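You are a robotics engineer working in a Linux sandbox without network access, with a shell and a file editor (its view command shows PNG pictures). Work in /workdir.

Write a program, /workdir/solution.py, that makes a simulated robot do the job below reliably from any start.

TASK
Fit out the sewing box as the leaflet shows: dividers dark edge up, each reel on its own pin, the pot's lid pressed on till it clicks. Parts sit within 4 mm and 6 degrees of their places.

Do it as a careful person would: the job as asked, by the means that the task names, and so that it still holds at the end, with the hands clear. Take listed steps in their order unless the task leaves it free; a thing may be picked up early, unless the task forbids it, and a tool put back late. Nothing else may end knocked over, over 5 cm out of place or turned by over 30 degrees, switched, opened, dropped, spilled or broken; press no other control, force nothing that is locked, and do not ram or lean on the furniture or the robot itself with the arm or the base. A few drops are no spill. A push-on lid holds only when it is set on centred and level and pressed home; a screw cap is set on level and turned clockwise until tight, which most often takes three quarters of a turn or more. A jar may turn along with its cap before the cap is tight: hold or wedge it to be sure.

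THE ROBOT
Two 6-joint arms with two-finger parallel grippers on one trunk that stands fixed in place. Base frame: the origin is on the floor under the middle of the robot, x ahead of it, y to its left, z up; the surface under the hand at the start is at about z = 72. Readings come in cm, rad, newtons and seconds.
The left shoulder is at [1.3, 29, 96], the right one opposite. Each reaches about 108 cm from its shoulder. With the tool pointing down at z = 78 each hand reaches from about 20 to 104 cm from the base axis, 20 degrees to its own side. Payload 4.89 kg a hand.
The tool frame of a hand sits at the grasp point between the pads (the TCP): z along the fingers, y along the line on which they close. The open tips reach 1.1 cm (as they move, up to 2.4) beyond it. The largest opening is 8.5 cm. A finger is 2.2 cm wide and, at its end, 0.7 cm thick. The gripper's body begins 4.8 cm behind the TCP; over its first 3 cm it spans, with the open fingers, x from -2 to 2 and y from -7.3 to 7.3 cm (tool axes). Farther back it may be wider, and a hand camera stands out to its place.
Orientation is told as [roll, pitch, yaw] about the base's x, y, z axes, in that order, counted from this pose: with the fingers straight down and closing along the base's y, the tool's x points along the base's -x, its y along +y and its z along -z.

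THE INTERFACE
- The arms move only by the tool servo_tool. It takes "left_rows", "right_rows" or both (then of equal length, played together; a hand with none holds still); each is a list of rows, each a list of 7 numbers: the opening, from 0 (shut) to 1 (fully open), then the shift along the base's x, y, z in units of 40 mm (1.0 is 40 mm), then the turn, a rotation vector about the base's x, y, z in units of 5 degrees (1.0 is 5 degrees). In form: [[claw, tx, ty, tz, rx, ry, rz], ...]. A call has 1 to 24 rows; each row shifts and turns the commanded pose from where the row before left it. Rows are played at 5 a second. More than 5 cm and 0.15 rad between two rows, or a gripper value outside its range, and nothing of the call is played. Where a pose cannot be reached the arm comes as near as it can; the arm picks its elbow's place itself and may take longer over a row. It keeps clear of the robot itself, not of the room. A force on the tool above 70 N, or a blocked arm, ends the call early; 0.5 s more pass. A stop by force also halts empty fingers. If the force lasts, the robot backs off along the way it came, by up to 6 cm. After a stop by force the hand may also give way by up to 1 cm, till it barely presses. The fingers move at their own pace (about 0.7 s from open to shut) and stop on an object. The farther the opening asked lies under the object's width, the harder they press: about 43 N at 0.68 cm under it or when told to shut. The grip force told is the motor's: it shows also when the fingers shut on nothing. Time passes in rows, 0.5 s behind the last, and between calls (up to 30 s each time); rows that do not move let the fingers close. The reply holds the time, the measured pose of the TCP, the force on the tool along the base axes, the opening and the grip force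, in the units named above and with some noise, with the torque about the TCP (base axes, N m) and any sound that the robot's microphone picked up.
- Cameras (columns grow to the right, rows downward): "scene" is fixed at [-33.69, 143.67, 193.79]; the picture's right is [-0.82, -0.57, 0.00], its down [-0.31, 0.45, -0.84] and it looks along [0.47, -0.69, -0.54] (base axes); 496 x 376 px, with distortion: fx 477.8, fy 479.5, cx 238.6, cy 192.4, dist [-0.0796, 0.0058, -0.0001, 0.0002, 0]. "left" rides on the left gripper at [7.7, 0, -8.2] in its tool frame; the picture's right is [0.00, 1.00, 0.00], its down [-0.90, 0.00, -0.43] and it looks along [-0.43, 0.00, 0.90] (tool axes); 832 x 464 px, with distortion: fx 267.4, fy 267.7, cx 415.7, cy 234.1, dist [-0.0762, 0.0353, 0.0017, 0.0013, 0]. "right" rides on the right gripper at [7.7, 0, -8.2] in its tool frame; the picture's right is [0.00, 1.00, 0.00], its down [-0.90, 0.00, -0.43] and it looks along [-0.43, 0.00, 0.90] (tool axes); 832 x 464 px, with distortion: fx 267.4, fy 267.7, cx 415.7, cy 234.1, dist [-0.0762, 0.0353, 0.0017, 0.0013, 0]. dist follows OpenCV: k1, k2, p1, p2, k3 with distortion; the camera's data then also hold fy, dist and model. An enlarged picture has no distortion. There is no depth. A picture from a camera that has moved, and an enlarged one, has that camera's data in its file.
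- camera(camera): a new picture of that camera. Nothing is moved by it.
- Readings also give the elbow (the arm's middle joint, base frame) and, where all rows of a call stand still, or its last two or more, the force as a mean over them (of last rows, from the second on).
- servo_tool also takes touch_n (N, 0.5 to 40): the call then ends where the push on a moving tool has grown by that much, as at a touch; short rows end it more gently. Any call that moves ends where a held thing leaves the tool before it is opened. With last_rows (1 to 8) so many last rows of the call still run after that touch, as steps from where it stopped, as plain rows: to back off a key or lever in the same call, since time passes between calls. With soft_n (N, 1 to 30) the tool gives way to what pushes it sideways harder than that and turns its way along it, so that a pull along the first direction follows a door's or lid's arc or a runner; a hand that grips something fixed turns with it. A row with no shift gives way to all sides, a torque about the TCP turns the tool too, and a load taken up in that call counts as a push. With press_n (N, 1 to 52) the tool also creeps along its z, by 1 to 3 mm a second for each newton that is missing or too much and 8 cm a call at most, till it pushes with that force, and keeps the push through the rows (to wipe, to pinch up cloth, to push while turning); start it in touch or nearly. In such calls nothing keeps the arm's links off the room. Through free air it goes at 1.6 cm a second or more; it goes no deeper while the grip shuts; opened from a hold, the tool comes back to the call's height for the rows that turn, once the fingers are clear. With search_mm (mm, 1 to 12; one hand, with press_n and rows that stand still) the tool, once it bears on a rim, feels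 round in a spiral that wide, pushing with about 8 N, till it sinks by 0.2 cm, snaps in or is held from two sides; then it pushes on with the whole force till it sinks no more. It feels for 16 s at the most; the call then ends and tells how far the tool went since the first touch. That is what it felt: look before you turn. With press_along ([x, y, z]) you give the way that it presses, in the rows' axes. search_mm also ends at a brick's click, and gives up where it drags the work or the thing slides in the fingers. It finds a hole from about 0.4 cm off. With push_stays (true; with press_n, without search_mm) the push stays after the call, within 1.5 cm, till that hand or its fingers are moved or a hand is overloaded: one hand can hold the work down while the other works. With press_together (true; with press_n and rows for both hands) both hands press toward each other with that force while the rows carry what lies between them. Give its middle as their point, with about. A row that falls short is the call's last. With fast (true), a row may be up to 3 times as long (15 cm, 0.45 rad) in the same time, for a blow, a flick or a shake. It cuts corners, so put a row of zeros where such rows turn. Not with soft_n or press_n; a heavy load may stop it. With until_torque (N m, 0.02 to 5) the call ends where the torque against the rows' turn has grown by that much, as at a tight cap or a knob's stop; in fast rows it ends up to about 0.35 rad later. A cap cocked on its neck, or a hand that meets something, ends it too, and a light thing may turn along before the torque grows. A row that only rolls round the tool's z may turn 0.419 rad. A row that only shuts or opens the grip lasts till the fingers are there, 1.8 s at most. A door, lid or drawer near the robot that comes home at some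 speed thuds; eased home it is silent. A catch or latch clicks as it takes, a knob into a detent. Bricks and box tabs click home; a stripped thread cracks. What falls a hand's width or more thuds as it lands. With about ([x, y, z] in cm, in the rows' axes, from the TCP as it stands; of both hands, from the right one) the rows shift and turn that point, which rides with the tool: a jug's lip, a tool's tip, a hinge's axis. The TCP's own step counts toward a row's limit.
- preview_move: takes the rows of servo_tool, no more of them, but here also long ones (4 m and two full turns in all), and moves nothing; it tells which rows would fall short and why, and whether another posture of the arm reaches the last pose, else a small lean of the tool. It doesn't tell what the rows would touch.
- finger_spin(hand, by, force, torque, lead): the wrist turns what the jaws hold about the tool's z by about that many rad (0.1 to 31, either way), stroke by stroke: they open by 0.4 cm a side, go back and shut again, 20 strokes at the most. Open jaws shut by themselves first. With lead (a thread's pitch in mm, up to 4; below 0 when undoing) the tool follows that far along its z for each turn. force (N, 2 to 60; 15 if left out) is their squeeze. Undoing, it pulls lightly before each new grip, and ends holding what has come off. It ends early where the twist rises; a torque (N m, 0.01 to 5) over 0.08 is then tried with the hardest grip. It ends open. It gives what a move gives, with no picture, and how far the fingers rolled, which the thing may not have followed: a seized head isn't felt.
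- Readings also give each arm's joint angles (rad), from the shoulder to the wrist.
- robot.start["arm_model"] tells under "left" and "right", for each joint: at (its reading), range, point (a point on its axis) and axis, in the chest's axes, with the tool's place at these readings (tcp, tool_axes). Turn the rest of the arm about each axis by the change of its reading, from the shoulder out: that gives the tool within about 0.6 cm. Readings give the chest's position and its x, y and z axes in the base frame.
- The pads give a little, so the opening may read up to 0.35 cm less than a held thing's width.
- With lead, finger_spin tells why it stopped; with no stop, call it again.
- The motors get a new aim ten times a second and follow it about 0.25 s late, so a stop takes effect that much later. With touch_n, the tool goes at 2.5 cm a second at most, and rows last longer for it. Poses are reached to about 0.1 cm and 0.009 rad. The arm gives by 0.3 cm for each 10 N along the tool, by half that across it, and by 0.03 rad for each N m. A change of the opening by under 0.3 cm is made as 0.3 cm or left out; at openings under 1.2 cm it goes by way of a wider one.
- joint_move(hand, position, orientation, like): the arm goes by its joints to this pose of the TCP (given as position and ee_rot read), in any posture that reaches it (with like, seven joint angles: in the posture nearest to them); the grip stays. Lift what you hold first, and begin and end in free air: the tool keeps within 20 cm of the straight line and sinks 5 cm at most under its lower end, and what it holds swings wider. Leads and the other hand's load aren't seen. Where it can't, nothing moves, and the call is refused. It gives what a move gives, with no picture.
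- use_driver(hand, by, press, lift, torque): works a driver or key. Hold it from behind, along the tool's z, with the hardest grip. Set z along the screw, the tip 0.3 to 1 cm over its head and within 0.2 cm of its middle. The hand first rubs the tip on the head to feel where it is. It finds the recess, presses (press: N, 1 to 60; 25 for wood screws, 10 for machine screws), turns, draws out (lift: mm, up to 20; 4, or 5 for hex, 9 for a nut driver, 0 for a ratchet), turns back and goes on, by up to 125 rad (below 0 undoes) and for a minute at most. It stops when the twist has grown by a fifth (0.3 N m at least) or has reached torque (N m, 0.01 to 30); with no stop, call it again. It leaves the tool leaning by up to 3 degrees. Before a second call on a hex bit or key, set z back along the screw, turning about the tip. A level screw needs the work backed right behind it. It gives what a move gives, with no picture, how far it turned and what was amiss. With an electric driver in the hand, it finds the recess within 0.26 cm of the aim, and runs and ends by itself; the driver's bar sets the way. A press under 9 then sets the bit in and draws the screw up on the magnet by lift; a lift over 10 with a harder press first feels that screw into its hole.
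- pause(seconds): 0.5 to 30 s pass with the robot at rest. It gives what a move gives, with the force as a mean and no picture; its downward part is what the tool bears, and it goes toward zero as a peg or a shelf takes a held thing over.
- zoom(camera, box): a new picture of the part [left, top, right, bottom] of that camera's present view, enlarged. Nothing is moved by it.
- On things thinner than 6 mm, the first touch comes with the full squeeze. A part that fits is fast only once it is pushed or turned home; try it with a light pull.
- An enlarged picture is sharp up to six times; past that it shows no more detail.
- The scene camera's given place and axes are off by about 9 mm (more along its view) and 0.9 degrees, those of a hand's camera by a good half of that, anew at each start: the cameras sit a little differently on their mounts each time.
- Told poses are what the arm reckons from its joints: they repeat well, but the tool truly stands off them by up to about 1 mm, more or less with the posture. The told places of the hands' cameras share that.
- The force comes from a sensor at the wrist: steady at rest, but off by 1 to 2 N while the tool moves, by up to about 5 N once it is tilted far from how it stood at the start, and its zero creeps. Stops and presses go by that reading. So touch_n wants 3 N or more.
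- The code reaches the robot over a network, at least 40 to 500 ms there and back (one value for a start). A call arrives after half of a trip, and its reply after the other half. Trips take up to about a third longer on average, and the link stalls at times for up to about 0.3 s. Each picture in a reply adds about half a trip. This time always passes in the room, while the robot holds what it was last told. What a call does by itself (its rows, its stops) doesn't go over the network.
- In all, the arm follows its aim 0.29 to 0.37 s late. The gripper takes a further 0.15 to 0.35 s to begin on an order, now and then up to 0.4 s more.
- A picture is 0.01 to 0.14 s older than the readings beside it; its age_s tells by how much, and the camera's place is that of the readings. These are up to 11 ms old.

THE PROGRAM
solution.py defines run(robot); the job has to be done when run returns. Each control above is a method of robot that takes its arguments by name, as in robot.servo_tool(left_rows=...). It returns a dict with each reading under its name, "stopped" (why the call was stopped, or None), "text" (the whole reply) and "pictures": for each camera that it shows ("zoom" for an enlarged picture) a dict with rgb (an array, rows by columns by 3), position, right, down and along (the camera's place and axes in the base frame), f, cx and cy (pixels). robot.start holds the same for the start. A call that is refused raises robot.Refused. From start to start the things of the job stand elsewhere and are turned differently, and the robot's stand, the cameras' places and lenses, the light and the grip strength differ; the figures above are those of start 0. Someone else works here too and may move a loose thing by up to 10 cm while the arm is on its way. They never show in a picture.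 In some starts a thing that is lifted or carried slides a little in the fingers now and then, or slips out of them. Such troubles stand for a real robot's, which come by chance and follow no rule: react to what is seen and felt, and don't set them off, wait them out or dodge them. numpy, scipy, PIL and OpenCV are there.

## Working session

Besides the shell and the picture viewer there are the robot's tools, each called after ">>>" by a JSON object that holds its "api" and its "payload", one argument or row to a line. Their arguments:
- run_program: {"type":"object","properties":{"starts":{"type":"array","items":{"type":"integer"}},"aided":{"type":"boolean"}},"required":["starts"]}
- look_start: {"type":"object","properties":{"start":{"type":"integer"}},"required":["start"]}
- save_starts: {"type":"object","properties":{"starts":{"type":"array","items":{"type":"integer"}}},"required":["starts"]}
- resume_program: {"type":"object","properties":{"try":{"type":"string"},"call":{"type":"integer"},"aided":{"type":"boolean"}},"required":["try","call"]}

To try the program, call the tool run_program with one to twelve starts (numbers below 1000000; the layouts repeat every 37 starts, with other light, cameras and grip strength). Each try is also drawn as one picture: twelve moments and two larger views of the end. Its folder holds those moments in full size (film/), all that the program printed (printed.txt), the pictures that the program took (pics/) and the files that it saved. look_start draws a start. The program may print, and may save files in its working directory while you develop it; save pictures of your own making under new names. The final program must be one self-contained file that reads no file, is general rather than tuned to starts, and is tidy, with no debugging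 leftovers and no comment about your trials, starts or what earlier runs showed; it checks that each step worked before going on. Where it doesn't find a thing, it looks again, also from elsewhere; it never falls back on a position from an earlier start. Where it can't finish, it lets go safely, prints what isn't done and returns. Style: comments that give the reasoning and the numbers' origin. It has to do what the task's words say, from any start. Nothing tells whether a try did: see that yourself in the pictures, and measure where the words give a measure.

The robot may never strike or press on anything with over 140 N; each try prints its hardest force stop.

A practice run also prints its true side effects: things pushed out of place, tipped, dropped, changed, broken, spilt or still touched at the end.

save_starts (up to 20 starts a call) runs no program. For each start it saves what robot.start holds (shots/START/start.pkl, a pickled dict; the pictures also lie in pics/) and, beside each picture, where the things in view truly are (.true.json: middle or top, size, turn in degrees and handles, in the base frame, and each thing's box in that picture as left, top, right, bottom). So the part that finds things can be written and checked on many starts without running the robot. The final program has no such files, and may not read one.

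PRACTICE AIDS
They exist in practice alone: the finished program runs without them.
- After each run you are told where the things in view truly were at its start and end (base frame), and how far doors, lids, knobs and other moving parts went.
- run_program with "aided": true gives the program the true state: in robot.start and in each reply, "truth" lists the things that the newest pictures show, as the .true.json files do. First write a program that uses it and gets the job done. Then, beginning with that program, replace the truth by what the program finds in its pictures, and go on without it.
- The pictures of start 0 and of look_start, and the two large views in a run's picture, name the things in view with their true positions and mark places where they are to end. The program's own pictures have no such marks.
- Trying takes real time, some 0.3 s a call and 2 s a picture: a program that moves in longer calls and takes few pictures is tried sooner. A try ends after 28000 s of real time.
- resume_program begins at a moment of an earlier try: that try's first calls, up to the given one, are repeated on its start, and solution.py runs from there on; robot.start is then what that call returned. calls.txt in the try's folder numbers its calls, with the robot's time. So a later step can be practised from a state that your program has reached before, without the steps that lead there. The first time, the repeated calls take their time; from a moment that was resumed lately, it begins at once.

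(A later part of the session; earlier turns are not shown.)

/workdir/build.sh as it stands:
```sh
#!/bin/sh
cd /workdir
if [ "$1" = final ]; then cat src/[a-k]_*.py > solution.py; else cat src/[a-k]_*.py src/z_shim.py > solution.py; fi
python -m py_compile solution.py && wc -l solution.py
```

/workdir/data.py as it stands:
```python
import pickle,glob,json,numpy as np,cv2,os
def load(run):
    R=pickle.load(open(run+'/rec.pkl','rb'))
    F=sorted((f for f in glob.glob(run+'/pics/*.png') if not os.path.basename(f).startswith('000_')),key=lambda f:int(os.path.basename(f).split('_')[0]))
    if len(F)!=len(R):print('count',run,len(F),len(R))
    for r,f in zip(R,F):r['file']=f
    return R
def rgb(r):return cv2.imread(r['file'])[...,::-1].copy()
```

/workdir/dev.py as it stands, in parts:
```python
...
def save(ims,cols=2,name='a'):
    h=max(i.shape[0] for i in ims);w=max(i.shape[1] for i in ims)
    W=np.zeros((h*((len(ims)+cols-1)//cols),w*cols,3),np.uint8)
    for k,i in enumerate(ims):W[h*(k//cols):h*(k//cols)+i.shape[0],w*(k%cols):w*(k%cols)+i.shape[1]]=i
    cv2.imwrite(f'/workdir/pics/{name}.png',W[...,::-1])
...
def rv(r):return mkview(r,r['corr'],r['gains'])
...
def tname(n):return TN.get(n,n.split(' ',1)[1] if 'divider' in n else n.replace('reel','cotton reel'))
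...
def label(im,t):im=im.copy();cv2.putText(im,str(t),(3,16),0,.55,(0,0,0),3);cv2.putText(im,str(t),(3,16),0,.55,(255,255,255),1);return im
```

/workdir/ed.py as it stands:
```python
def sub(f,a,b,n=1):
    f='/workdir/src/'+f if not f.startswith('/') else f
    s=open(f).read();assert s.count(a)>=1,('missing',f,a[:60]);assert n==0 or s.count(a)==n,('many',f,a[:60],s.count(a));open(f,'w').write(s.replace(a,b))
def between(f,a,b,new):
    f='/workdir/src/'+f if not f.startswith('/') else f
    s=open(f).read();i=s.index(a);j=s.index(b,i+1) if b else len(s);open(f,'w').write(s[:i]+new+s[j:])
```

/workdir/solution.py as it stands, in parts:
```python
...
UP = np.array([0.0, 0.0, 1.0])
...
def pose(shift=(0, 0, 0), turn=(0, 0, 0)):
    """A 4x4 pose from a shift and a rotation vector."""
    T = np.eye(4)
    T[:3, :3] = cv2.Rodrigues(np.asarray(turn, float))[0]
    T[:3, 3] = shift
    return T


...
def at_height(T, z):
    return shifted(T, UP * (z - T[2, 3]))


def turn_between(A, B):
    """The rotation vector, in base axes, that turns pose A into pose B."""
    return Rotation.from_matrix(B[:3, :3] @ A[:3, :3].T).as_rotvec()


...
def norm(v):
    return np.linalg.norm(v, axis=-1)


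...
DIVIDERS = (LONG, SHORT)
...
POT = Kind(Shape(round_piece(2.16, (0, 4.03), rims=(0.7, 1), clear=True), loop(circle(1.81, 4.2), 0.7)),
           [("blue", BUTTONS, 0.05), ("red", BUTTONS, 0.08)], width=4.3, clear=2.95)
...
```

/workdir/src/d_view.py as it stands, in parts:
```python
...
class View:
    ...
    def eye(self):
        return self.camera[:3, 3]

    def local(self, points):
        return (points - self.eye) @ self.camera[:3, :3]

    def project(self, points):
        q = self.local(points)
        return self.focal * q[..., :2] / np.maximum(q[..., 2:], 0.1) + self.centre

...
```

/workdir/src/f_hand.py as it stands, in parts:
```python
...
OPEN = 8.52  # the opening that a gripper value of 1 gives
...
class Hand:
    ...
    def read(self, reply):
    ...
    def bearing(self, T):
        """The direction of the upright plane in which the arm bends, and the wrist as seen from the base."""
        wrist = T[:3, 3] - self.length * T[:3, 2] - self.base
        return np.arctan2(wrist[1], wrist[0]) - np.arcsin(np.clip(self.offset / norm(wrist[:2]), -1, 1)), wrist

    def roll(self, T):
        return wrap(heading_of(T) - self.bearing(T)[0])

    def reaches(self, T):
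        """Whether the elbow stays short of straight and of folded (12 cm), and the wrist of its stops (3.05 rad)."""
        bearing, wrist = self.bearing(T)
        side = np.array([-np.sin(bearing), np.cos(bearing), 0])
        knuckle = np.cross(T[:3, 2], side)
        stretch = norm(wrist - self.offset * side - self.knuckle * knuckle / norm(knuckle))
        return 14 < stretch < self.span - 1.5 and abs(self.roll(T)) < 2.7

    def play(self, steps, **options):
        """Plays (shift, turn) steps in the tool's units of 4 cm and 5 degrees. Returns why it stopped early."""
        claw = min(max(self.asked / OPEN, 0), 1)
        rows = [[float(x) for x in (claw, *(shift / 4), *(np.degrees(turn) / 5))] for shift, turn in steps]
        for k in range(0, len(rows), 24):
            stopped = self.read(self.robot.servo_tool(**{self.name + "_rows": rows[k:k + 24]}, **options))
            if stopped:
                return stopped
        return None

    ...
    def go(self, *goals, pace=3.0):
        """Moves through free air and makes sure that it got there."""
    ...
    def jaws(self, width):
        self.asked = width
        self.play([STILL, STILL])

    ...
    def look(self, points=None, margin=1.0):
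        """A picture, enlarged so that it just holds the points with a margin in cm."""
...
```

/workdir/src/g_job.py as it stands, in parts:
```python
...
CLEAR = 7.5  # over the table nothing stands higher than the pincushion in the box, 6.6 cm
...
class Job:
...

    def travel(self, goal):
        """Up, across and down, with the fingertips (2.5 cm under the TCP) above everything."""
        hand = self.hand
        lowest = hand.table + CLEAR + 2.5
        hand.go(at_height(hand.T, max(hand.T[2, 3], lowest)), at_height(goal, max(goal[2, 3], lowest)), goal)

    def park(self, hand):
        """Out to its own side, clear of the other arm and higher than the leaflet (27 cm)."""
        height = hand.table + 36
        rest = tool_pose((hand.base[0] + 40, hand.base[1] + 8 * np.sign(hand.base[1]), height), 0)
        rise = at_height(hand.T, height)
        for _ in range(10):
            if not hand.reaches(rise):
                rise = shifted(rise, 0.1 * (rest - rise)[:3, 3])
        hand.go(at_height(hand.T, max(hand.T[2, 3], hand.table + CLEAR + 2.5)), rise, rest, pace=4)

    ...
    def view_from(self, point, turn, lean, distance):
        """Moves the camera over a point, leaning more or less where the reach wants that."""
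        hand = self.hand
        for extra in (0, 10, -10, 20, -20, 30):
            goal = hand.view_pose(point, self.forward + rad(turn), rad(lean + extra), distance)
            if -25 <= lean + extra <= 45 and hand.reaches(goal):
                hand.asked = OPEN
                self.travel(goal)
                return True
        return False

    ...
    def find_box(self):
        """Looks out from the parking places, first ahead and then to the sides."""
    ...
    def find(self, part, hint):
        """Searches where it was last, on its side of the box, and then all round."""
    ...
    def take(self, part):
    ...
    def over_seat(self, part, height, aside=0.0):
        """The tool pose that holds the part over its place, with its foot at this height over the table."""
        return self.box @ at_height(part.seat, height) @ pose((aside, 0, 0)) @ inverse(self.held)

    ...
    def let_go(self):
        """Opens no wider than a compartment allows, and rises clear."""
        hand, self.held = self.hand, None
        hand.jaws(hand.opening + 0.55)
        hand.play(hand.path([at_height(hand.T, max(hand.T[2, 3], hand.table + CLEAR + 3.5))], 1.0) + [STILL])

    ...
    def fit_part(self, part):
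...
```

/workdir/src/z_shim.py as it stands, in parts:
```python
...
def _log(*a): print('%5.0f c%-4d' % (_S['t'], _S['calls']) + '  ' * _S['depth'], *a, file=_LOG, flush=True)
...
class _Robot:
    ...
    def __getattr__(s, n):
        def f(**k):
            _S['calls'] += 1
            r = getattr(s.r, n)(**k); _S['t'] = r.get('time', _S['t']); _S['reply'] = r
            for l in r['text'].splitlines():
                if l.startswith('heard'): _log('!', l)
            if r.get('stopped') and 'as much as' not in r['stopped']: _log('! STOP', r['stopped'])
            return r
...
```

>>> {"api": "resume_program", "payload": {
  "try": "012_start13",
  "call": 32,
  "aided": true
}}

```text
start 13: the program ran to its end; ended at 86 s after 3 calls; force stops 0; side effects: none; picture: runs/013_start13/film.png
truly, at the start (base frame, cm): sewing box middle [44.9, 51.9, 74.7], turned -44.0 degrees; long divider middle [25.1, 70.1, 73.9], turned -46.0 degrees; short divider middle [22.0, 67.0, 73.9], turned -46.0 degrees; long divider middle [31.4, 76.2, 73.9], turned -46.0 degrees; short divider middle [28.3, 73.2, 73.9], turned -46.0 degrees; red cotton reel middle [71.8, 35.7, 74.7], turned -45.0 degrees; orange cotton reel middle [58.8, 39.5, 74.7], turned -45.0 degrees; yellow cotton reel middle [75.9, 31.6, 74.7], turned -45.0 degrees; green cotton reel middle [63.4, 44.1, 74.7], turned -45.0 degrees; blue cotton reel middle [62.9, 35.4, 74.7], turned -45.0 degrees; purple cotton reel middle [67.5, 40.0, 74.7], turned -45.0 degrees; pincushion block middle [55.2, 33.3, 75.3], turned -45.0 degrees; button pot middle [61.6, 26.9, 74.6], turned -45.0 degrees; brass thimble middle [66.3, 22.0, 73.6], turned -45.0 degrees; button pot lid middle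 [69.3, 28.7, 73.1], turned -45.0 degrees; divider tray middle [26.7, 71.6, 72.8], turned -46.0 degrees
truly, at the end (base frame, cm): sewing box middle [44.9, 51.9, 74.7], turned -44.0 degrees; long divider middle [23.3, 68.6, 73.3], turned -46.0 degrees; short divider middle [22.0, 67.1, 73.9], turned -46.0 degrees; long divider middle [31.4, 76.2, 73.9], turned -46.0 degrees; short divider middle [28.3, 73.2, 73.9], turned -46.0 degrees; red cotton reel middle [71.8, 35.7, 74.7], turned -45.0 degrees; orange cotton reel middle [58.8, 39.5, 74.7], turned -45.0 degrees; yellow cotton reel middle [75.9, 31.6, 74.7], turned -45.0 degrees; green cotton reel middle [63.4, 44.1, 74.7], turned -45.0 degrees; blue cotton reel middle [62.9, 35.4, 74.7], turned -45.0 degrees; purple cotton reel middle [67.5, 40.0, 74.7], turned -45.0 degrees; pincushion block middle [55.2, 33.3, 75.3], turned -45.0 degrees; button pot middle [61.6, 26.9, 74.6], turned -45.0 degrees; brass thimble middle [66.3, 22.0, 73.6], turned -45.0 degrees; button pot lid middle [69.3, 28.7, 73.1], turned -45.0 degrees; divider tray middle [26.7, 71.6, 72.8], turned -46.0 degrees
], 'size': [16.3, 0.5, 2.8], 'yaw': -46.0, 'tilt': 0, 'foot_top_z': [72.5, 75.3]}, {'name': 'red cotton reel', 'centre': [71.8, 35.7, 74.7], 'size': [2.9, 2.9, 4.4], 'yaw': -45.0, 'tilt': 0, 'foot_top_z': [72.5, 76.9]}, {'name': 'orange cotton reel', 'centre': [58.8, 39.5, 74.7], 'size': [2.9, 2.9, 4.4], 'yaw': -45.0, 'tilt': 0, 'foot_top_z': [72.5, 76.9]}, {'name': 'yellow cotton reel', 'centre': [75.9, 31.6, 74.7], 'size': [2.9, 2.9, 4.4], 'yaw': -45.0, 'tilt': 0, 'foot_top_z': [72.5, 76.9]}, {'name': 'green cotton reel', 'centre': [63.4, 44.1, 74.7], 'size': [2.9, 2.9, 4.4], 'yaw': -45.0, 'tilt': 0, 'foot_top_z': [72.5, 76.9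]}, {'name': 'blue cotton reel', 'centre': [62.9, 35.4, 74.7], 'size': [2.9, 2.9, 4.4], 'yaw': -45.0, 'tilt': 0, 'foot_top_z': [72.5, 76.9]}, {'name': 'purple cotton reel', 'centre': [67.5, 40.0, 74.7], 'size': [2.9, 2.9, 4.4], 'yaw': -45.0, 'tilt': 0, 'foot_top_z': [72.5, 76.9]}, {'name': 'pincushion block', 'centre': [55.2, 33.3, 75.3], 'size': [6.2, 4.6, 5.6], 'yaw': -45.0, 'tilt': 0, 'foot_top_z': [72.5, 78.1]}, {'name': 'button pot', 'centre': [61.6, 26.9, 74.6], 'size': [4.3, 4.3, 4.2], 'yaw': -45.0, 'tilt': 0, 'foot_top_z': [72.5, 76.7]}, {'name': 'brass thimble', 'centre': [66.3, 22.0, 73.6], 'size': [1.8, 1.8, 2.2], 'yaw': -45.0, 'tilt': 0, 'foot_top_z': [72.5, 74.7]}, {'name': 'button pot lid', 'centre': [69.3, 28.7, 73.1], 'size': [4.9, 4.9, 1.1], 'yaw': -45.0, 'tilt': 0, 'foot_top_z': [72.5, 73.6]}, {'name': 'divider tray', 'centre': [26.7, 71.6, 72.8], 'size': [25.0, 20.0, 1.6], 'yaw': -46.0, 'tilt': 0, 'foot_top_z': [72.0, 73.6]}]}
time: 85.4
left_position: [22.69, 63.14, 93.46]
left_ee_rot: [-0.002, -0.407, 0.801]
left_wrist_force: [-0.3, 0.3, 0.2]
left_wrist_torque: [-0.06, -0.02, -0.04]
left_opening: 8.51
left_gripper_force: 0.1
left_joint angles: [-1.838, -1.094, 0.0, 2.714, 1.834, 1.223, -0.998]
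left_elbow: [16.59, 5.7, 115.47]
left hand out of reach, approached as far as the arm can: row 4 (row 4: the arm would meet the robot's body; short by 0.6 cm and 0.035 rad)
right_position: [46.05, -50.09, 108.02]
right_ee_rot: [0.0, 0.0, 0.0]
right_wrist_force: [-0.2, 0.1, -0.3]
right_wrist_torque: [-0.01, -0.03, 0.0]
right_opening: 8.51
right_gripper_force: 0.1
right_joint angles: [-0.534, -0.244, 0.0, 1.943, 1.698, 1.571, -0.532]
right_elbow: [-2.5, -36.21, 137.21]
left joints allow a turn about the tool's z of: [1.92, 0.0]
chest position: [0.01, 0.0, 96.01]
chest axes: [[1.0, 0.0, 0.0], [0.0, 1.0, 0.0], [0.0, 0.0, 1.0]]
```

```bash
cd /workdir && head -c 700 runs/013_start13/printed.txt; echo; grep -o "'text': .\{0,500\}" runs/013_start13/printed.txt; python - <<'E'
import pickle,numpy as np
for k in (0,1,2,4,6,8,13,21):
    s=pickle.load(open(f'/workdir/shots/{k}/start.pkl','rb'));print(k,s['left_position'],s['right_position'])
from dev import *
ims=[pickle.load(open(f'/workdir/shots/{k}/start.pkl','rb'))['pictures']['scene']['rgb'] for k in (0,2,4,6,8,13,15,18,21)]
save(ims,3)
E
```

```text
dict_keys(['stopped', 'text', 'time', 'left_position', 'left_ee_rot', 'left_wrist_force', 'left_wrist_torque', 'left_opening', 'left_gripper_force', 'left_joint angles', 'left_elbow', 'right_position', 'right_ee_rot', 'right_wrist_force', 'right_wrist_torque', 'right_opening', 'right_gripper_force', 'right_joint angles', 'right_elbow', 'chest position', 'chest axes', '1.56 times; it has an f, cx and cy of its own', 'truth', 'pictures', 'arm_model'])
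[-1.262, -0.283, 0.0, 2.327, 2.044, 1.569, -0.466]
[22.3  62.75 93.36]
{'stopped': None, 'text': "left hand would fall short: row 4 (row 4: the arm would meet the robot's body; short by 0.6 cm and 0.035 rad; no clear posture reaches the last pose
'text': "left hand would fall short: row 4 (row 4: the arm would meet the robot's body; short by 0.6 cm and 0.035 rad; no clear posture reaches the last pose from here; it does with the tool turned by [-0.244, 0.0, -0.07] rad about the base axes)", 'left hand would fall short': "row 4 (row 4: the arm would meet the robot's body; short by 0.6 cm and 0.035 rad; no clear posture reaches the last pose from here; it does with the tool turned by [-0.244, 0.0, -0.07] rad about the base axes)", 'truth': [{'name
0 [55.14, 9.98, 101.94] [55.49, -36.76, 100.77]
1 [55.03, 10.63, 101.34] [67.49, -40.57, 99.12]
2 [30.98, 78.19, 103.61] [55.9, 3.24, 103.2]
4 [47.18, -4.77, 98.03] [35.88, -48.76, 98.3]
6 [54.72, 58.38, 106.52] [47.03, 5.97, 104.47]
8 [70.7, 29.64, 99.62] [48.9, -27.46, 107.25]
13 [34.68, 50.28, 100.96] [56.01, 1.59, 101.72]
21 [56.0, -2.01, 100.81] [38.56, -45.75, 104.01]
```

View /workdir/pics/a.png

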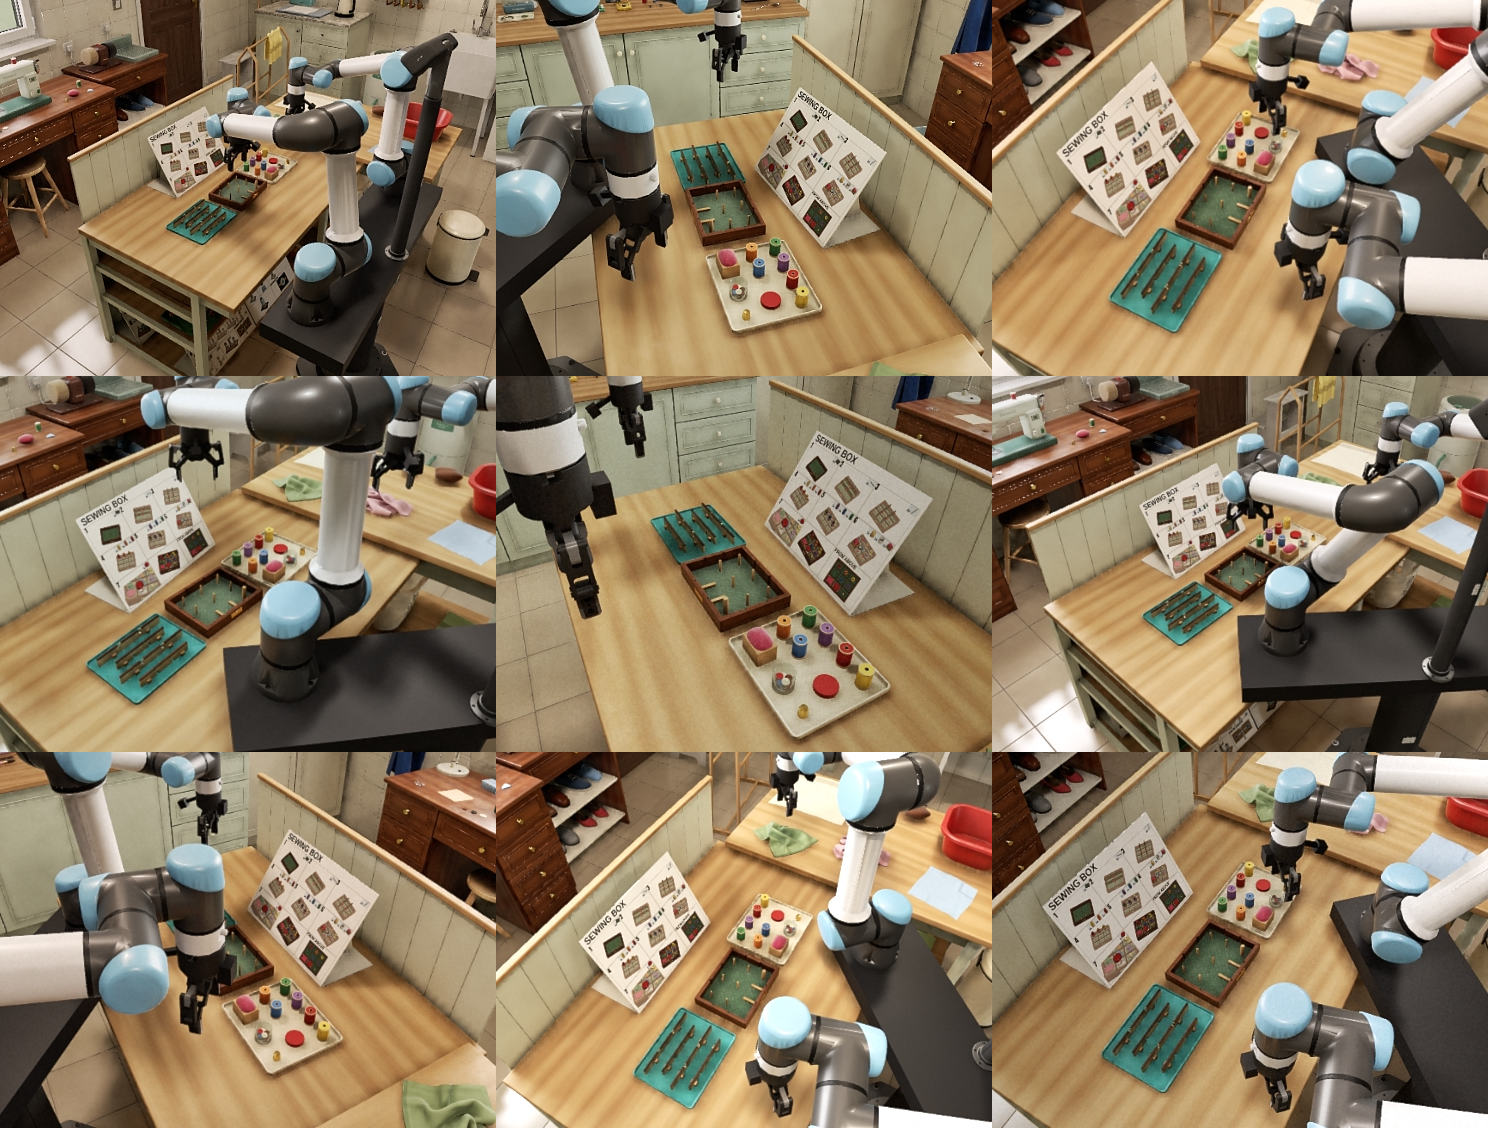

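```bash
cd /workdir && python - <<'E'
from ed import *
f='f_hand.py'
between(f,'    def play(','    def go(','''    def rows(self, steps):
        """(shift, turn) steps in the servo tool's units of 4 cm and 5 degrees."""
        claw = min(max(self.asked / OPEN, 0), 1)
        return {self.name + "_rows": [[float(x) for x in (claw, *(shift / 4), *(np.degrees(turn) / 5))] for shift, turn in steps]}

    def play(self, steps, **options):
        """Plays the steps, 24 to a call. Returns why it stopped early."""
        for k in range(0, len(steps), 24):
            stopped = self.read(self.robot.servo_tool(**self.rows(steps[k:k + 24]), **options))
            if stopped:
                return stopped
        return None

    def path(self, goals, pace):
        """Steps along straight lines; the tool rolls the way round that avoids the wrist's stops."""
        steps = []
        for A, B in zip([self.T, *goals], goals):
            first, last = (self.bearing(T)[0] + self.roll(T) for T in (A, B))
            tilt = turn_between(pose(turn=-UP * first) @ A, pose(turn=-UP * last) @ B)
            shift = B[:3, 3] - A[:3, 3]
            n = int(max(norm(shift) / pace, np.hypot(last - first, norm(tilt)) / min(pace / 15, 0.08 + pace / 70))) + 1
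            stages = [pose(turn=UP * (first + (last - first) * t)) @ pose(turn=tilt * t) for t in np.linspace(0, 1, n + 1)]
            steps += [(shift / n, turn_between(a, b)) for a, b in zip(stages, stages[1:])]
        return steps

    def can_go(self, *goals):
        """Asks the robot, which also knows where the arm would meet its own body."""
        if not all(self.reaches(T) for T in goals):
            return False
        steps = next(steps for steps in (self.path(goals, pace) for pace in (15, 40, 400)) if len(steps) <= 24)
        try:
            return "would fall short" not in self.robot.preview_move(**self.rows(steps))["text"]
        except self.robot.Refused:
            return False

''')
g='g_job.py'
between(g,'    def travel(','    def park(','''    def route(self, goal):
        """Up, across and down, with the fingertips (2.5 cm under the TCP) above everything."""
        lowest = self.hand.table + CLEAR + 2.5
        return [*(at_height(T, max(T[2, 3], lowest)) for T in (self.hand.T, goal)), goal]

    def travel(self, goal):
        self.hand.go(*self.route(goal))

''')
sub(g,'and hand.reaches(goal):','and hand.can_go(*self.route(goal)):')
sub('z_shim.py',"if l.startswith('heard'): _log('!', l)","if l.startswith('heard') or 'out of reach' in l: _log('!', l[:200])\n                elif 'fall short' in l: _log('preview', l[:150])")
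E
cat > exp_drop.py <<'E'

def _work(self):
    self.find_box()
    rng = np.random.default_rng(int(abs(self.hands[0].lens['f'] * 1000 + self.box[0, 3] * 100)))
    for k, part in enumerate(self.parts):
        if part.kind is POT or k in SKIP: continue
        if k in FIT: self.fit_part(part); continue
        self.part = part
        try:
            if k in (0, 4): self.find(part, None)
            if part.pose is None: continue
            self.take(part); hand = self.hand
            high = self.over_seat(part, CLEAR + .5); up = at_height(hand.T, high[2, 3])
            a = hand.path([up], 2.5); steps = hand.path([up, high], 2.5); n = len(steps) - len(a)
            m = len(a) + (int(rng.integers(-1, 2)) if rng.random() < .5 else int(rng.integers(0, n - 2)))
            rows = hand.rows(steps[:m + 5][:24])
            for r in list(rows.values())[0][m:]: r[0] = (part.kind.width + .6) / OPEN
            hand.read(hand.robot.servo_tool(**rows)); self.held = None; hand.jaws(OPEN)
            point = hand.T[:3, 3] - 2 * steps[-1][0]; point[2] = hand.table + 2
            d = 32 if part.kind in DIVIDERS else 26
            for turn, lean in ((0, 0), (0, 25), (-70 * part.side, 10)):
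                if self.view_from(point, turn, lean, d): hand.look(point + np.array([(x, y, 0) for x in (-1, 1) for y in (-1, 1)]) @ self.box[:3, :3].T * d * .4, 0)
        except Trouble:
            self.held = None; self.let_go()
Job.work = _work
E
./build.sh; cat exp_drop.py >> solution.py; echo "FIT, SKIP = (), ()" >> solution.py
```

```text
1388 solution.py
```

>>> {"api": "run_program", "payload": {
  "starts": [0,2,18],
  "aided": true
}}

```text
start 0: the program ran to its end; ended at 413 s after 263 calls; force stops 0; side effects: none; picture: runs/014_start0/film.png
truly, at the start (base frame, cm): sewing box middle [68.0, -9.8, 74.7], turned -87.0 degrees; long divider middle [66.8, 16.5, 73.9], turned -90.0 degrees; short divider middle [62.4, 16.5, 73.9], turned -90.0 degrees; long divider middle [75.6, 16.5, 73.9], turned -90.0 degrees; short divider middle [71.2, 16.5, 73.9], turned -90.0 degrees; red cotton reel middle [76.0, -40.5, 74.7], turned -90.0 degrees; orange cotton reel middle [69.5, -28.7, 74.7], turned -90.0 degrees; yellow cotton reel middle [76.0, -46.3, 74.7], turned -90.0 degrees; green cotton reel middle [76.0, -28.7, 74.7], turned -90.0 degrees; blue cotton reel middle [69.5, -34.5, 74.7], turned -90.0 degrees; purple cotton reel middle [76.0, -34.5, 74.7], turned -90.0 degrees; pincushion block middle [62.6, -30.5, 75.3], turned -90.0 degrees; button pot middle [62.6, -39.5, 74.6], turned -90.0 degrees; brass thimble middle [62.4, -46.3, 73.6], turned -90.0 degrees; button pot lid middle [69.3, -43.7, 73.1], turned -90.0 degrees; notions tray middle [69.0, -37.5, 72.8], turned -90.0 degrees
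truly, at the end (base frame, cm): sewing box middle [68.0, -9.8, 74.7], turned -87.0 degrees; long divider middle [68.9, 16.7, 73.3], turned -90.0 degrees; short divider middle [64.7, 15.4, 73.3], turned -90.0 degrees; long divider middle [65.6, -3.9, 75.4], turned -99.0 degrees; short divider middle [70.2, 2.5, 75.7], turned -116.0 degrees; red cotton reel middle [75.4, -27.4, 73.9], turned -74.0 degrees; orange cotton reel middle [71.5, -26.3, 74.7], turned 122.0 degrees; yellow cotton reel middle [71.4, -31.3, 73.9], turned -155.0 degrees; green cotton reel middle [76.7, -30.0, 74.7], turned -99.0 degrees; blue cotton reel middle [69.5, -37.8, 74.0], turned 59.0 degrees; purple cotton reel middle [76.0, -34.5, 74.7], turned -90.0 degrees; pincushion block middle [62.1, -27.1, 76.0], turned -95.0 degrees; button pot middle [62.6, -39.5, 74.6], turned -90.0 degrees; brass thimble middle [62.4, -42.8, 73.6], turned -93.0 degrees; button pot lid middle [67.5, -41.6, 73.1], turned -68.0 degrees; notions tray middle [69.0, -37.5, 72.8], turned -90.0 degrees

start 2: the program ran to its end; ended at 509 s after 285 calls; force stops 0; side effects: none; picture: runs/014_start2/film.png
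truly, at the start (base frame, cm): sewing box middle [43.7, 51.9, 74.7], turned -45.0 degrees; long divider middle [25.0, 69.5, 73.9], turned -45.0 degrees; short divider middle [21.8, 66.4, 73.9], turned -45.0 degrees; long divider middle [31.2, 75.7, 73.9], turned -45.0 degrees; short divider middle [28.1, 72.6, 73.9], turned -45.0 degrees; red cotton reel middle [71.8, 35.7, 74.7], turned -45.0 degrees; orange cotton reel middle [58.8, 39.5, 74.7], turned -45.0 degrees; yellow cotton reel middle [75.9, 31.6, 74.7], turned -45.0 degrees; green cotton reel middle [63.4, 44.1, 74.7], turned -45.0 degrees; blue cotton reel middle [62.9, 35.4, 74.7], turned -45.0 degrees; purple cotton reel middle [67.5, 40.0, 74.7], turned -45.0 degrees; pincushion block middle [55.2, 33.3, 75.3], turned -45.0 degrees; button pot middle [61.6, 26.9, 74.6], turned -45.0 degrees; brass thimble middle [66.3, 22.0, 73.6], turned -45.0 degrees; button pot lid middle [69.3, 28.7, 73.1], turned -45.0 degrees; divider tray middle [26.5, 71.1, 72.8], turned -45.0 degrees
truly, at the end (base frame, cm): sewing box middle [43.7, 51.9, 74.7], turned -45.0 degrees; long divider middle [25.8, 66.1, 73.7], turned -44.0 degrees; short divider middle [23.7, 64.7, 73.9], turned -45.0 degrees; long divider middle [34.8, 63.7, 75.2], turned -42.0 degrees; short divider middle [31.2, 70.7, 73.5], turned -20.0 degrees; red cotton reel middle [57.7, 46.2, 74.8], turned 124.0 degrees; orange cotton reel middle [50.6, 46.4, 74.4], turned -46.0 degrees; yellow cotton reel middle [73.4, 33.2, 74.0], turned -134.0 degrees; green cotton reel middle [56.5, 38.1, 74.0], turned 47.0 degrees; blue cotton reel middle [62.6, 35.8, 74.7], turned -45.0 degrees; purple cotton reel middle [63.9, 41.1, 74.7], turned -44.0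 degrees; pincushion block middle [53.7, 34.6, 75.3], turned -45.0 degrees; button pot middle [61.4, 27.0, 74.6], turned -46.0 degrees; brass thimble middle [60.9, 27.1, 75.7], turned -50.0 degrees; button pot lid middle [65.5, 31.1, 73.1], turned -45.0 degrees; notions tray middle [64.7, 32.9, 72.8], turned -45.0 degrees

start 18: the program ran to its end; ended at 196 s after 116 calls; force stops 0; side effects: none; picture: runs/014_start18/film.png
truly, at the start (base frame, cm): sewing box middle [50.6, -44.2, 74.7], turned -135.0 degrees; long divider middle [69.5, -25.0, 73.9], turned -135.0 degrees; short divider middle [66.4, -21.8, 73.9], turned -135.0 degrees; long divider middle [75.7, -31.2, 73.9], turned -135.0 degrees; short divider middle [72.6, -28.1, 73.9], turned -135.0 degrees; red cotton reel middle [35.7, -71.8, 74.7], turned -135.0 degrees; orange cotton reel middle [39.5, -58.8, 74.7], turned -135.0 degrees; yellow cotton reel middle [31.6, -75.9, 74.7], turned -135.0 degrees; green cotton reel middle [44.1, -63.4, 74.7], turned -135.0 degrees; blue cotton reel middle [35.4, -62.9, 74.7], turned -135.0 degrees; purple cotton reel middle [40.0, -67.5, 74.7], turned -135.0 degrees; pincushion block middle [33.3, -55.2, 75.3], turned -135.0 degrees; button pot middle [26.9, -61.6, 74.6], turned -135.0 degrees; brass thimble middle [22.0, -66.3, 73.6], turned -135.0 degrees; button pot lid middle [28.7, -69.3, 73.1], turned -135.0 degrees; notions tray middle [32.9, -64.7, 72.8], turned -135.0 degrees
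truly, at the end (base frame, cm): sewing box middle [50.6, -44.2, 74.7], turned -135.0 degrees; long divider middle [69.5, -25.0, 73.9], turned -135.0 degrees; short divider middle [65.0, -20.5, 73.7], turned -138.0 degrees; long divider middle [54.2, -39.1, 75.9], turned -110.0 degrees; short divider middle [71.8, -32.1, 73.6], turned -115.0 degrees; red cotton reel middle [35.7, -71.8, 74.7], turned -135.0 degrees; orange cotton reel middle [39.5, -58.8, 74.7], turned -135.0 degrees; yellow cotton reel middle [31.6, -75.9, 74.7], turned -135.0 degrees; green cotton reel middle [44.1, -63.4, 74.7], turned -135.0 degrees; blue cotton reel middle [35.4, -62.9, 74.7], turned -135.0 degrees; purple cotton reel middle [40.0, -67.5, 74.7], turned -135.0 degrees; pincushion block middle [33.3, -55.2, 75.3], turned -135.0 degrees; button pot middle [26.9, -61.6, 74.6], turned -135.0 degrees; brass thimble middle [22.0, -66.3, 73.6], turned -135.0 degrees; button pot lid middle [28.7, -69.3, 73.1], turned -135.0 degrees; notions tray middle [32.9, -64.7, 72.8], turned -135.0 degrees
```

```bash
cd /workdir && echo "FIT, SKIP = (0,1,2,3), ()" >> solution.py
```

```text
(no output)
```

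>>> {"api": "run_program", "payload": {
  "starts": [1,6,15],
  "aided": true
}}

```text
start 1: the program ran to its end; ended at 513 s after 307 calls; force stops 0; side effects: none; picture: runs/015_start1/film.png
truly, at the start (base frame, cm): sewing box middle [72.0, -10.5, 74.7], turned -90.0 degrees; long divider middle [72.4, 16.3, 73.9], turned -88.0 degrees; short divider middle [68.0, 16.1, 73.9], turned -88.0 degrees; long divider middle [81.2, 16.6, 73.9], turned -88.0 degrees; short divider middle [76.8, 16.4, 73.9], turned -88.0 degrees; red cotton reel middle [81.0, -40.5, 74.7], turned -90.0 degrees; orange cotton reel middle [74.5, -28.7, 74.7], turned -90.0 degrees; yellow cotton reel middle [81.0, -46.3, 74.7], turned -90.0 degrees; green cotton reel middle [81.0, -28.7, 74.7], turned -90.0 degrees; blue cotton reel middle [74.5, -34.5, 74.7], turned -90.0 degrees; purple cotton reel middle [81.0, -34.5, 74.7], turned -90.0 degrees; pincushion block middle [67.6, -30.5, 75.3], turned -90.0 degrees; button pot middle [67.6, -39.5, 74.6], turned -90.0 degrees; brass thimble middle [67.4, -46.3, 73.6], turned -90.0 degrees; button pot lid middle [74.3, -43.7, 73.1], turned -90.0 degrees; notions tray middle [74.0, -37.5, 72.8], turned -90.0 degrees
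truly, at the end (base frame, cm): sewing box middle [71.7, -10.3, 74.7], turned -90.0 degrees; long divider middle [74.3, -10.3, 74.4], turned -90.0 degrees; short divider middle [71.7, -6.8, 74.4], turned 0.0 degrees; long divider middle [69.0, -10.3, 74.4], turned -90.0 degrees; short divider middle [71.7, -13.8, 74.4], turned 0.0 degrees; red cotton reel middle [73.5, -38.3, 74.7], turned -91.0 degrees; orange cotton reel middle [74.8, -23.5, 73.5], turned 90.0 degrees; yellow cotton reel middle [78.3, -46.3, 74.0], turned 9.0 degrees; green cotton reel middle [80.9, -28.8, 74.7], turned -90.0 degrees; blue cotton reel middle [74.5, -34.5, 74.7], turned -90.0 degrees; purple cotton reel middle [78.7, -30.6, 74.7], turned -91.0 degrees; pincushion block middle [65.1, -10.0, 77.9], turned -124.0 degrees; button pot middle [67.6, -39.5, 74.6], turned -90.0 degrees; brass thimble middle [67.5, -45.9, 73.6], turned -89.0 degrees; button pot lid middle [74.2, -43.7, 73.1], turned -90.0 degrees; notions tray middle [74.0, -37.5, 72.8], turned -90.0 degrees

start 6: the program ran to its end; ended at 489 s after 298 calls; force stops 0; side effects: none; picture: runs/015_start6/film.png
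truly, at the start (base frame, cm): sewing box middle [41.3, 56.0, 74.7], turned -49.0 degrees; long divider middle [21.4, 73.0, 73.9], turned -45.0 degrees; short divider middle [18.3, 69.9, 73.9], turned -45.0 degrees; long divider middle [27.6, 79.3, 73.9], turned -45.0 degrees; short divider middle [24.5, 76.2, 73.9], turned -45.0 degrees; red cotton reel middle [68.2, 39.2, 74.7], turned -45.0 degrees; orange cotton reel middle [55.3, 43.0, 74.7], turned -45.0 degrees; yellow cotton reel middle [72.3, 35.1, 74.7], turned -45.0 degrees; green cotton reel middle [59.9, 47.6, 74.7], turned -45.0 degrees; blue cotton reel middle [59.4, 38.9, 74.7], turned -45.0 degrees; purple cotton reel middle [64.0, 43.5, 74.7], turned -45.0 degrees; pincushion block middle [51.7, 36.8, 75.3], turned -45.0 degrees; button pot middle [58.1, 30.5, 74.6], turned -45.0 degrees; brass thimble middle [62.7, 25.5, 73.6], turned -45.0 degrees; button pot lid middle [65.8, 32.2, 73.1], turned -45.0 degrees; sewing box leaflet middle [62.2, 74.5, 85.3], turned -39.0 degrees
truly, at the end (base frame, cm): sewing box middle [40.8, 56.1, 74.7], turned -48.0 degrees; long divider middle [38.7, 54.3, 74.4], turned -48.0 degrees; short divider middle [43.1, 53.5, 74.4], turned 42.0 degrees; long divider middle [42.8, 58.0, 74.4], turned -48.0 degrees; short divider middle [38.4, 58.7, 74.4], turned 42.0 degrees; red cotton reel middle [41.2, 63.6, 74.4], turned 132.0 degrees; orange cotton reel middle [52.1, 47.6, 74.9], turned -64.0 degrees; yellow cotton reel middle [54.8, 50.8, 75.0], turned -16.0 degrees; green cotton reel middle [39.5, 57.4, 75.9], turned -30.0 degrees; blue cotton reel middle [65.2, 36.3, 73.9], turned 132.0 degrees; purple cotton reel middle [63.9, 44.1, 74.7], turned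 -48.0 degrees; pincushion block middle [52.0, 36.4, 75.3], turned -43.0 degrees; button pot middle [58.0, 30.5, 74.6], turned -45.0 degrees; brass thimble middle [60.1, 28.3, 73.6], turned -38.0 degrees; button pot lid middle [66.0, 31.9, 73.1], turned -44.0 degrees; notions tray middle [61.2, 36.4, 72.8], turned -45.0 degrees

start 15: the program ran to its end; ended at 603 s after 304 calls; force stops 0; side effects: none; picture: runs/015_start15/film.png
truly, at the start (base frame, cm): sewing box middle [44.5, 51.8, 74.7], turned -44.0 degrees; long divider middle [25.0, 69.5, 73.9], turned -45.0 degrees; short divider middle [21.8, 66.4, 73.9], turned -45.0 degrees; long divider middle [31.2, 75.7, 73.9], turned -45.0 degrees; short divider middle [28.1, 72.6, 73.9], turned -45.0 degrees; red cotton reel middle [71.8, 35.7, 74.7], turned -45.0 degrees; orange cotton reel middle [58.8, 39.5, 74.7], turned -45.0 degrees; yellow cotton reel middle [75.9, 31.6, 74.7], turned -45.0 degrees; green cotton reel middle [63.4, 44.1, 74.7], turned -45.0 degrees; blue cotton reel middle [62.9, 35.4, 74.7], turned -45.0 degrees; purple cotton reel middle [67.5, 40.0, 74.7], turned -45.0 degrees; pincushion block middle [55.2, 33.3, 75.3], turned -45.0 degrees; button pot middle [61.6, 26.9, 74.6], turned -45.0 degrees; brass thimble middle [66.3, 22.0, 73.6], turned -45.0 degrees; button pot lid middle [69.3, 28.7, 73.1], turned -45.0 degrees; divider tray middle [26.5, 71.1, 72.8], turned -45.0 degrees
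truly, at the end (base frame, cm): sewing box middle [44.2, 51.8, 74.7], turned -44.0 degrees; long divider middle [46.0, 53.7, 74.4], turned -44.0 degrees; short divider middle [46.6, 49.3, 74.4], turned -134.0 degrees; long divider middle [42.3, 49.8, 74.4], turned -44.0 degrees; short divider middle [41.6, 54.2, 74.4], turned -134.0 degrees; red cotton reel middle [53.4, 42.7, 73.5], turned 138.0 degrees; orange cotton reel middle [61.0, 38.5, 74.0], turned -138.0 degrees; yellow cotton reel middle [74.7, 32.6, 74.7], turned -46.0 degrees; green cotton reel middle [51.2, 45.6, 77.1], turned 24.0 degrees; blue cotton reel middle [63.0, 35.3, 74.7], turned -45.0 degrees; purple cotton reel middle [66.7, 43.9, 74.0], turned 45.0 degrees; pincushion block middle [54.8, 33.6, 75.3], turned -46.0 degrees; button pot middle [61.6, 26.9, 74.6], turned -45.0 degrees; brass thimble middle [58.7, 29.2, 73.4], turned 47.0 degrees; button pot lid middle [66.0, 30.9, 73.1], turned -45.0 degrees; notions tray middle [64.7, 32.9, 72.8], turned -45.0 degrees
```

```bash
cd /workdir && cat > drops.py <<'E'
from dev import *
def cases():
    C=[]
    for run in sorted(glob.glob('/workdir/runs/01[45]_*')):
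        R=load(run)
        for name,g in itertools.groupby([r for r in R if r['tag']=='_work'],lambda r:r['part']):
            g=list(g);v=rv(g[0]);ray=v.camera[:3,:3]@np.r_[(v.size/2-v.centre)/v.focal,1];pt=v.eye+ray*(74-v.eye[2])/ray[2]
            ts=[t for r in g for t in r['truth'] if t['name']==tname(name)]
            C.append(dict(run=run[-11:],name=name,recs=g,point=pt,truth=min(ts,key=lambda t:norm(t['centre']-pt),default=None),all=ts))
    return C
def crop(v,c,w,px=200,im=None):
    p=v.project(np.array(c));s=px/(w*v.focal/v.local(np.array(c))[2])
    return cv2.warpAffine(v.raw if im is None else im,np.array([[s,0,px/2-s*p[0]],[0,s,px/2-s*p[1]]]),(px,px))[::-1,::-1]
if __name__=='__main__':
    ims=[]
    for i,c in enumerate(cases()):
        t=c['truth'];v=rv(c['recs'][0])
        ims.append(label(crop(v,t['centre'] if t else c['point'],26 if 'div' in c['name'] else 13,180),f"{i} {c['name'][:3]} {t and t['tilt']} d{norm(t['centre']-c['point']) if t else -1:.0f}"))
    save(ims,10)
E
python drops.py
```

```text
(no output)
```

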